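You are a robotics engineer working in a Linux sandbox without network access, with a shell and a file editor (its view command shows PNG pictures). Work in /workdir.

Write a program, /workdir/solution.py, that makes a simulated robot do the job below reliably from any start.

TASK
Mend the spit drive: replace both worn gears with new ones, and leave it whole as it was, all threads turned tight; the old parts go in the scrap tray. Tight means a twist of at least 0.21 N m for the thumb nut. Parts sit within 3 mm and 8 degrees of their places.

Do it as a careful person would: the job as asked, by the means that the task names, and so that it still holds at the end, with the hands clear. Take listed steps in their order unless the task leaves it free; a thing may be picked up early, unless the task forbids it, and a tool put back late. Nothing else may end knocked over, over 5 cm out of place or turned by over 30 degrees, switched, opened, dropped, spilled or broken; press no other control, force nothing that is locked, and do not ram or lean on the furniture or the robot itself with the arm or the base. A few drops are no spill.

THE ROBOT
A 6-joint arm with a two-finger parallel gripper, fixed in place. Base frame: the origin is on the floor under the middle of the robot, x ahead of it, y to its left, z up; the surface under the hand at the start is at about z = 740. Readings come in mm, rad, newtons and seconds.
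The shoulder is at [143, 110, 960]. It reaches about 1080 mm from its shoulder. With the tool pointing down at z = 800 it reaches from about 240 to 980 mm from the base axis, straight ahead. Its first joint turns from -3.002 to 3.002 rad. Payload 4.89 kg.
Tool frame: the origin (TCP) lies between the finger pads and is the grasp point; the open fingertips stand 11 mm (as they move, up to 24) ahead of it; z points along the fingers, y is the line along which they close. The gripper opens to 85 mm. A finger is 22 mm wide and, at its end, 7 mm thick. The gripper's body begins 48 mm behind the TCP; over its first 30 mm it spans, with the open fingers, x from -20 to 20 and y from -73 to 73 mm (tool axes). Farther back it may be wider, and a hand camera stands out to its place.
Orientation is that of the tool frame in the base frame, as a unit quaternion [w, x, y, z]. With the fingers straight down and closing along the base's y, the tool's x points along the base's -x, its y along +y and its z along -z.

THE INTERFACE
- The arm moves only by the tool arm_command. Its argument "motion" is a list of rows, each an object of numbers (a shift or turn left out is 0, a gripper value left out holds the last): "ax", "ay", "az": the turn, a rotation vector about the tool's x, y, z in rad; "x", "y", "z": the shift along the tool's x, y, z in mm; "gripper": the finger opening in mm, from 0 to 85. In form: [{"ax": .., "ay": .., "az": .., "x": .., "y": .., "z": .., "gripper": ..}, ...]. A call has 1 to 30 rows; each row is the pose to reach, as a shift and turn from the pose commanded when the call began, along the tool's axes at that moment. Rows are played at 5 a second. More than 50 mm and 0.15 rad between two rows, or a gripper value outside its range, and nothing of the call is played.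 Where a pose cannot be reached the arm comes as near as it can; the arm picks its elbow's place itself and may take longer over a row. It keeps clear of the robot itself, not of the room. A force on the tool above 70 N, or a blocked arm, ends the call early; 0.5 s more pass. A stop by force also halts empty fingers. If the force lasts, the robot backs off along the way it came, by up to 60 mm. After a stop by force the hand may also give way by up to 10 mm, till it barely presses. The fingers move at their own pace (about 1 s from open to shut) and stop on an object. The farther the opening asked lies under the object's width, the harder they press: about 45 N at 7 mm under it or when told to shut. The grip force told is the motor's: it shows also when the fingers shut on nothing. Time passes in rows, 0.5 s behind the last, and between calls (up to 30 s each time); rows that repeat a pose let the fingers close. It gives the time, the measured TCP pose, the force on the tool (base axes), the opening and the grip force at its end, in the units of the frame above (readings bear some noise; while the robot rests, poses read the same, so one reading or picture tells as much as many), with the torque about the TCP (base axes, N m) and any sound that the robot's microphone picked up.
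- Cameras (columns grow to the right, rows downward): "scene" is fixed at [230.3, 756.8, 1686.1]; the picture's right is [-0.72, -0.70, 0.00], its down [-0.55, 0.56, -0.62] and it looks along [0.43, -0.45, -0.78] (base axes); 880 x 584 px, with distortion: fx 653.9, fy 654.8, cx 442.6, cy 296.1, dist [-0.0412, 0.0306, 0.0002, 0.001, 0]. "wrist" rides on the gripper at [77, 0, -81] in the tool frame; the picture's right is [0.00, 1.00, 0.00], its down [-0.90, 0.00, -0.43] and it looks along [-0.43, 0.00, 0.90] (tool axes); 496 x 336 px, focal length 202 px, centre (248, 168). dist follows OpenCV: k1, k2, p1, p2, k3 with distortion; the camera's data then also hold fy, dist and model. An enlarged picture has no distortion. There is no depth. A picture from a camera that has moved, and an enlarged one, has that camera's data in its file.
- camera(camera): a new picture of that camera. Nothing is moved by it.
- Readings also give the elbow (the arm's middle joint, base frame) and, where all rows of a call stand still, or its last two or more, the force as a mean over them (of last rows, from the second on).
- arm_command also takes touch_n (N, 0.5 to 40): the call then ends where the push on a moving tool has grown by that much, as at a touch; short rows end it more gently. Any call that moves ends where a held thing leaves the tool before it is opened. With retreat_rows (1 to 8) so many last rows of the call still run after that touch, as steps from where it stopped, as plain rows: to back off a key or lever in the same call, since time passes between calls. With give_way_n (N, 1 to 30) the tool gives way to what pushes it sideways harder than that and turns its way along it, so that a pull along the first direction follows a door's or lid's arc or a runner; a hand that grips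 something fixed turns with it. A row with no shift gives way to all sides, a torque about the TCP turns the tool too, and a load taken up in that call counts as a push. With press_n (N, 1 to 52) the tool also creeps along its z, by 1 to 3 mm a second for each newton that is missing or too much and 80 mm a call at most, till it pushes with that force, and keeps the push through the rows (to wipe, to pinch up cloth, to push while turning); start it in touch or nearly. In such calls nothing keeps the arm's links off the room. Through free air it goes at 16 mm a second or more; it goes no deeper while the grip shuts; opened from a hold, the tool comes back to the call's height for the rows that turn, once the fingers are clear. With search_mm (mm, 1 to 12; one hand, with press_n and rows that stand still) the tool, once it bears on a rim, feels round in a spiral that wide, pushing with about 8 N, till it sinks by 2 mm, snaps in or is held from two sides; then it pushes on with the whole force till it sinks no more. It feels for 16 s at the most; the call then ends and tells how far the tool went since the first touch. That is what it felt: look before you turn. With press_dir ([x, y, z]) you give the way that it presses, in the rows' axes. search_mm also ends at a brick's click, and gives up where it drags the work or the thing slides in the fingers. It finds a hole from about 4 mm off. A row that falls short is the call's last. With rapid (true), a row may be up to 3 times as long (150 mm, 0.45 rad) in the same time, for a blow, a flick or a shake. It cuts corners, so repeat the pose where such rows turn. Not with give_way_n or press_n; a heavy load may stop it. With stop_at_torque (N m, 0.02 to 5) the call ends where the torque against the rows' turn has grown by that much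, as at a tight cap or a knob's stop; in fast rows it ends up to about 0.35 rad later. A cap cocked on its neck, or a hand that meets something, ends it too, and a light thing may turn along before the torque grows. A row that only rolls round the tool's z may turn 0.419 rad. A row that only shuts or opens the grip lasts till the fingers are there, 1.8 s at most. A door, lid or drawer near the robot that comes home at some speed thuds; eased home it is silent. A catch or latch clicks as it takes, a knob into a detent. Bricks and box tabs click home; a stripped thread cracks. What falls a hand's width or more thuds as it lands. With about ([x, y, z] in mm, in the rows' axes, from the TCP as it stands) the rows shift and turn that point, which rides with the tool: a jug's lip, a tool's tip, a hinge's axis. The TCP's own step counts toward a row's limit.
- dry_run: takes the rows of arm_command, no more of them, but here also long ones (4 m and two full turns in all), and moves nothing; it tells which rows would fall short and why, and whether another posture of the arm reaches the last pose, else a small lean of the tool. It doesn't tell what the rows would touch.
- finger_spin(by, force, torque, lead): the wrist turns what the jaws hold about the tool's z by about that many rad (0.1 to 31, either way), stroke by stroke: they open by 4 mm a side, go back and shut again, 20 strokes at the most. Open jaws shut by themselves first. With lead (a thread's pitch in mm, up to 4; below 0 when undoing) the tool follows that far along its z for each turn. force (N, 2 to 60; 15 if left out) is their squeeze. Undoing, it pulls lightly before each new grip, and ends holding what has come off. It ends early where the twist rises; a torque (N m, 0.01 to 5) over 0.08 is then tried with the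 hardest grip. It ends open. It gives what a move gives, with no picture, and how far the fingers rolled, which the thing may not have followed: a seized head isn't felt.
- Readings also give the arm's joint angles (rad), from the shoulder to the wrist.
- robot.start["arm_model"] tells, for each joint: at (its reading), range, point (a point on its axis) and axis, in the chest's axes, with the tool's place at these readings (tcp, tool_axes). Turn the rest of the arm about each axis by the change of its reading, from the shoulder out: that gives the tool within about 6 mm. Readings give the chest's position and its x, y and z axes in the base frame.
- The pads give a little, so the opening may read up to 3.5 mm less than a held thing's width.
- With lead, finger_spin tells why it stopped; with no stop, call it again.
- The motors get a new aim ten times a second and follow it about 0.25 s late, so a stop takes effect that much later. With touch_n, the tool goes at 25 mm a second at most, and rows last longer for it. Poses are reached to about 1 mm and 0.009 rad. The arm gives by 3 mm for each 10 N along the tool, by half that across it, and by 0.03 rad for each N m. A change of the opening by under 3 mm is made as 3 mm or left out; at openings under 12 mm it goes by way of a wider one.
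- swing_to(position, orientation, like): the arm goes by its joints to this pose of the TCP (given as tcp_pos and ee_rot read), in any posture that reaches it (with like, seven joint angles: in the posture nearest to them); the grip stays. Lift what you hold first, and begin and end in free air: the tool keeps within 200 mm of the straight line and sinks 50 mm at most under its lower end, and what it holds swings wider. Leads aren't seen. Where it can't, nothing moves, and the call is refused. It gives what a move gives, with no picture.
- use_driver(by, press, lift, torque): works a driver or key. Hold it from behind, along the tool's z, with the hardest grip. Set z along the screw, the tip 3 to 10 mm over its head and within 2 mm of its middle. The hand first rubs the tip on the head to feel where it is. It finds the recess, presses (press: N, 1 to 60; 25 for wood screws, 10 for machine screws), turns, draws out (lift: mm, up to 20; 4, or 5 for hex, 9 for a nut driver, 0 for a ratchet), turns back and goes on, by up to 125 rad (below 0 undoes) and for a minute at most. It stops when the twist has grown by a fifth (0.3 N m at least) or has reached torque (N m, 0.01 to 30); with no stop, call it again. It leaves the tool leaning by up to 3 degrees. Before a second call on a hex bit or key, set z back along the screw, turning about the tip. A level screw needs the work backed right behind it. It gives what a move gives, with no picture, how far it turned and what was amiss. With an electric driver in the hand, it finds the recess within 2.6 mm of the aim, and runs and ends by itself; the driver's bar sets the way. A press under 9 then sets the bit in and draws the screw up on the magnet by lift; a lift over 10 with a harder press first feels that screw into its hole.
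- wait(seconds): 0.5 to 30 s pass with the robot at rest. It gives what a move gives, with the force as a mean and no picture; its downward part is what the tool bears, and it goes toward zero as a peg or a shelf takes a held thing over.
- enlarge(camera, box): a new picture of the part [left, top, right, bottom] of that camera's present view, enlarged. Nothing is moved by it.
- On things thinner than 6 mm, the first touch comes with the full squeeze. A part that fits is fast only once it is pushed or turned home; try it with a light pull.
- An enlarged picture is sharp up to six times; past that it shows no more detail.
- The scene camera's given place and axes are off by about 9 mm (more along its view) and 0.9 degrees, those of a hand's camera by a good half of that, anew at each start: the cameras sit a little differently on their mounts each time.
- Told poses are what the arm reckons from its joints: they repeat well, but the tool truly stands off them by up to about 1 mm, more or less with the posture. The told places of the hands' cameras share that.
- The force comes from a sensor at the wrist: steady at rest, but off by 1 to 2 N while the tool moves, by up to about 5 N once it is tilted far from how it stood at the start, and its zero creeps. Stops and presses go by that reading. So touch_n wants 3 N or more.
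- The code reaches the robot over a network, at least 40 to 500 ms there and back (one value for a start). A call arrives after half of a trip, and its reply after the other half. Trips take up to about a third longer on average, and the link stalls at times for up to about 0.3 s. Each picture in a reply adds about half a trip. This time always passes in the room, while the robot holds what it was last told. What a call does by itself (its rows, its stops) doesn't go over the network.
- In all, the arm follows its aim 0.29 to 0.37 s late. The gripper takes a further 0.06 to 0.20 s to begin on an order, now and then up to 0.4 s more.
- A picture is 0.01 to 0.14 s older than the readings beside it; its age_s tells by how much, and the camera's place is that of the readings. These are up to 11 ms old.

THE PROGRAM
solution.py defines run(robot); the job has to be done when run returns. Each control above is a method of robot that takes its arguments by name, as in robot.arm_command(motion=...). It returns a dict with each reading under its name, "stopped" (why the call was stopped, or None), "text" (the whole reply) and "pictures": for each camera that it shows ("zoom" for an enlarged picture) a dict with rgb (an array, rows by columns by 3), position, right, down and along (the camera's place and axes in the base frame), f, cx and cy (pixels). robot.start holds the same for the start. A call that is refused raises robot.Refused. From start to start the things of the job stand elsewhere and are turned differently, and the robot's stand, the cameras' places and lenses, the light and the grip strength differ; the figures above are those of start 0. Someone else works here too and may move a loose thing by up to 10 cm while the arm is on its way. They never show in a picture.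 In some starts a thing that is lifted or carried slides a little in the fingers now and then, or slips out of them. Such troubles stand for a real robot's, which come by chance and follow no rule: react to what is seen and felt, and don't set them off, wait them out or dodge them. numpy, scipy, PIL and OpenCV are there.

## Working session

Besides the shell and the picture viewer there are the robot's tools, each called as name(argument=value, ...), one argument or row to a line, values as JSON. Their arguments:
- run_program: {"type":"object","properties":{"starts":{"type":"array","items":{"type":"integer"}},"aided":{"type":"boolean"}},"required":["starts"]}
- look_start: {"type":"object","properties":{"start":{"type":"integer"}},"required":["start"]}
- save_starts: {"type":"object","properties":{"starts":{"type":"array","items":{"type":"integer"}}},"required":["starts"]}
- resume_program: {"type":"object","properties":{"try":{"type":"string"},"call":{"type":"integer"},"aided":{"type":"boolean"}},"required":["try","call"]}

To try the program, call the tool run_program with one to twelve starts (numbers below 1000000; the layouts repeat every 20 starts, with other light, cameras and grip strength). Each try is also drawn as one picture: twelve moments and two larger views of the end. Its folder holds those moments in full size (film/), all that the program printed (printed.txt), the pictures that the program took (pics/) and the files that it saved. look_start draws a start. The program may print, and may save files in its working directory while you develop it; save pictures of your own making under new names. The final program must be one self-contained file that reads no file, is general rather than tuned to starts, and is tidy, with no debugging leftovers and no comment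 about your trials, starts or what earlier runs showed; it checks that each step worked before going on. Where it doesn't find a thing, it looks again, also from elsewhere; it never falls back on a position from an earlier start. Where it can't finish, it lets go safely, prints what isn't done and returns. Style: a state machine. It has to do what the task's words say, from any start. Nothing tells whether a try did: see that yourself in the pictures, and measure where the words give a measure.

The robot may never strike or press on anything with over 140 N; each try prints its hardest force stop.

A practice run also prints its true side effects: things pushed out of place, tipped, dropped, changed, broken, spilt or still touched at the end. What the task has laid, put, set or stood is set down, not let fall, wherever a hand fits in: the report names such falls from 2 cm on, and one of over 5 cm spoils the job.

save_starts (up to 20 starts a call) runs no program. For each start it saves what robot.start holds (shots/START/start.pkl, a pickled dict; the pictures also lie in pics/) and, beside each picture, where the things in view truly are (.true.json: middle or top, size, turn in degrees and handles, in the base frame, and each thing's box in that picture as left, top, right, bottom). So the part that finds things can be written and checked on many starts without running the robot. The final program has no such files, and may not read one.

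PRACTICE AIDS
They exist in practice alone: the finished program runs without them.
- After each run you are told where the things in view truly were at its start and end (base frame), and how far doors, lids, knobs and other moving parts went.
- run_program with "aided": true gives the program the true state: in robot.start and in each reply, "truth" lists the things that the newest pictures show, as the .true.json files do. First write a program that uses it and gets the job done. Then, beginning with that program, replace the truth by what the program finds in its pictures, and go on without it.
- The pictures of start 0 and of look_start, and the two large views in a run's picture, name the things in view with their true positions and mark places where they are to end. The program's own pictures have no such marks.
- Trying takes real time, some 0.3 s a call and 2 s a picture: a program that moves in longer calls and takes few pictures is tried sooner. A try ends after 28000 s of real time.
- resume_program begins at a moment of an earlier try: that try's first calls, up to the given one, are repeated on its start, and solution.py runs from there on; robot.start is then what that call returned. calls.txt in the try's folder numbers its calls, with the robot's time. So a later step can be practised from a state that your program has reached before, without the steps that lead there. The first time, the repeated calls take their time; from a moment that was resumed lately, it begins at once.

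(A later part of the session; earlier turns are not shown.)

```bash
cd /workdir && cat dev.py && cat solution.py && ls runs
```

```text
import numpy as np, json, pickle
from scipy.spatial.transform import Rotation as Rot
from PIL import Image
np.set_printoptions(precision=2,suppress=True,linewidth=160)
def Rq(q): return Rot.from_quat([q[1],q[2],q[3],q[0]]).as_matrix()
def Rz(a): return Rot.from_euler('z',a).as_matrix()
DOWN=np.diag([-1.,1,-1])
def down(yaw_deg): return Rz(np.radians(yaw_deg))@DOWN
class Arm:
    def __init__(s,robot):
        s.r=robot; s.last=robot.start; s.take(robot.start)
    def take(s,r):
        if 'tcp_pos' in r:
            s.last=r; s.p=np.array(r['tcp_pos'],float); s.R=Rq(r['ee_rot'])
        if 'truth' in r: s.truth=r['truth']
        return r
    def show(s,tag='',full=False):
        r=s.last
        e=Rot.from_matrix(s.R@DOWN).as_euler('zyx',degrees=True)
        extra=[l for l in r['text'].split('\n') if not l.startswith(('clock','tcp_pos','ee_rot','wrist_force','moment','grip_','joint','elbow','chest'))]
        print(tag,'t',r['clock'],'p',s.p,'e',e,'F',r['wrist_force'],'M',r['moment'],'w',r['grip_width'],r['grip_force'],'stop',r['stopped'],extra)
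    def rows(s,p,R,step=45,astep=0.14,n=None):
        d=s.R.T@(np.array(p,float)-s.p); rv=Rot.from_matrix(s.R.T@R).as_rotvec()
        n=n or max(1,int(np.ceil(max(np.linalg.norm(d)/step,np.linalg.norm(rv)/astep))))
        return [dict(zip(('x','y','z','ax','ay','az'),map(float,np.r_[d,rv]*k/n))) for k in range(1,n+1)]
    def go(s,p,R=None,g=None,step=45,hold=0,**kw):
        R=s.R if R is None else R
        while True:
            rows=s.rows(p,R,step)
            rows+= [dict(rows[-1]) for _ in range(hold)]
            if g is not None:
                for r in rows: r['gripper']=g
            r=s.take(s.r.arm_command(motion=rows[:30],**kw))
            if len(rows)<=30 or r['stopped']: return r
    def fine(s,p,R=None,**kw):
        R=s.R if R is None else R
        s.go(p,R,**kw)
        for i in range(2):
            if np.linalg.norm(s.p-p)<0.25: break
            s.go(p,R)
    def cmd(s,rows,**kw): return s.take(s.r.arm_command(motion=rows,**kw))
    def grip(s,g,n=1): return s.cmd([{'gripper':g}]*n)
    def pic(s,cam,name,box=None):
        r=s.r.enlarge(camera=cam,box=[int(b) for b in box]) if box is not None else s.r.camera(camera=cam)
        s.take(r)
        p=r['pictures']['zoom' if box is not None else cam]
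        Image.fromarray(p['rgb']).save(name+'.png')
        pickle.dump(dict(p,tcp=s.p,R=s.R,truth=r.get('truth')),open(name+'.pkl','wb'))
        return p
    def wristcam(s):
        a=np.array([-0.43,0,0.9028]);d=np.array([-0.9028,0,-0.43])
        return dict(position=s.p+s.R@[77,0,-81],right=s.R[:,1],down=s.R@d,along=s.R@a,f=202.1,cx=248,cy=168)
    def zoom(s,cam,name,X,half):
        c=s.wristcam() if cam=='wrist' else s.scene
        v=np.array(X,float)-c['position']; z=v@c['along']
        u=c['cx']+c['f']*(v@c['right'])/z; w=c['cy']+c['f']*(v@c['down'])/z
        h=half*c['f']/z; W,H=(496,336) if cam=='wrist' else (880,584)
        return s.pic(cam,name,[max(0,u-h*1.48),max(0,w-h),min(W,u+h*1.48),min(H,w+h)])
    def things(s,*names):
        for t in s.truth:
            if not names or t['name'] in names: print('   ',t)
import sys,time; sys.path.insert(0,'/workdir')
from dev import *
import builtins
LOG=None
def run(robot):
    f=open('log.txt','w')
    import dev
    def pr(*x): builtins.print(*x,file=f,flush=True)
    dev.print=pr
    a=Arm(robot); cp,cR=a.p.copy(),a.R.copy()
    T=robot.start['truth']
    cov=[t for t in T if t['name']=='drive cover'][0]; psi=cov['yaw']+90
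    O=np.array([*cov['centre'][:2],0.]); Rd=Rz(np.radians(cov['yaw']))
    L=lambda x,y,z: O+Rd@[x,y,0]+[0,0,z]
    def mv(p,yaw,g=None,step=45,tag='',hold=0,**kw):
        nonlocal cp,cR
        R=down(psi+yaw); p=np.array(p,float)
        d=cR.T@(p-cp); rv=Rot.from_matrix(cR.T@R).as_rotvec()
        n=max(1,int(np.ceil(max(np.linalg.norm(d)/step,np.linalg.norm(rv)/0.14))))
        rows=[dict(zip(('x','y','z','ax','ay','az'),map(float,np.r_[d,rv]*min(k,n)/n))) for k in range(1,n+1+hold)]
        if g is not None:
            for r in rows: r['gripper']=g
        a.cmd(rows,**kw); cp,cR=p,R
        if a.last['stopped']: cp,cR=a.p.copy(),a.R.copy()
        a.show(tag)
    def near(name,p):
        c=[t for t in a.truth if t['name']==name]
        return min(c,key=lambda t:np.linalg.norm(np.array(t['centre'][:2])-p[:2])) if c else None
    def rel(name):
        t=near(name,a.p)
        if t: pr('   REL',name,a.R.T@(t['centre']-a.p),t['yaw'],t['tilt'],t['centre'])
    gears=[np.array(t['centre']) for t in T if t['name']=='idler gear']
    mv(L(-180,-150,1020),0,g=85); a.pic('wrist','ov0')
    mv(L(150,-150,1020),0); a.pic('wrist','ov1'); a.pic('scene','sc1')
    for k,yaw in enumerate((-80,0,80)):
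        mv(L(-21,0,880),yaw); a.zoom('wrist','cal%d'%k,L(-21,0,785),95)
    mv(L(105,0,870),15,g=45); a.zoom('wrist','crank0',L(110,-22,815),45)
    mv(L(105,0,814),15,step=15,touch_n=8); a.grip(10); a.show('grip')
    mv(L(105,0,850),15,step=6); a.zoom('wrist','crank1',a.p+a.R@[20,0,0],35); rel('hand crank')
    mv(L(60,-200,850),15,tag='carry'); a.zoom('wrist','crank2',a.p+a.R@[20,0,0],35); rel('hand crank')
    mv(L(60,-200,780),15); mv(L(60,-200,755),15,step=3,touch_n=4); a.grip(45); mv(L(60,-200,850),15); a.pic('wrist','crank3'); a.zoom('wrist','crank4',L(66,-225,760),50); rel('hand crank')
    mv(L(154,0,850),0); a.zoom('wrist','nut0',L(154,0,790),25)
    for i,g in enumerate(gears):
        mv([g[0],g[1],880],0,g=30); a.pic('wrist','gw%d'%i); t=near('idler gear',g); pr('gear',g,t)
        g=np.array(t['centre'])
        mv([g[0],g[1],825],0); a.zoom('wrist','gh%d'%i,g,35); pr(near('idler gear',g))
        mv([g[0],g[1],777],0,step=12,touch_n=8); a.grip(0); a.show('grip')
        mv([g[0],g[1],850],0); a.zoom('wrist','gi%d'%i,a.p+[0,0,-22],28); rel('idler gear')
        for k,(x,y) in enumerate(((-63,0),(-250,-150),(-63,0),(-200+100*i,-300))):
            mv(L(x,y,850),0,tag='carry')
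            if k==2: a.zoom('wrist','gj%d'%i,a.p+[0,0,-22],28)
            rel('idler gear')
        mv(L(x,y,790),0); mv(L(x,y,768),0,step=3,touch_n=4); a.grip(30); mv(L(x,y,880),0)
    t=[t for t in a.truth+T if t['name']=='scrap tray']
    c=np.array(t[0].get('centre',t[0].get('top'))) if t else L(305,-35,0)
    mv([c[0],c[1],880],0); a.pic('wrist','tray'); a.pic('scene','sc2')
002_start4
003_start4
004_start4
005_start4
006_start4
007_start4
008_start4
009_start4
010_start4
011_start4
012_start4
013_start0
013_start1
013_start2
013_start3
014_start1
014_start11
014_start12
014_start15
014_start17
014_start18
014_start19
014_start2
014_start3
014_start5
014_start6
014_start8
```

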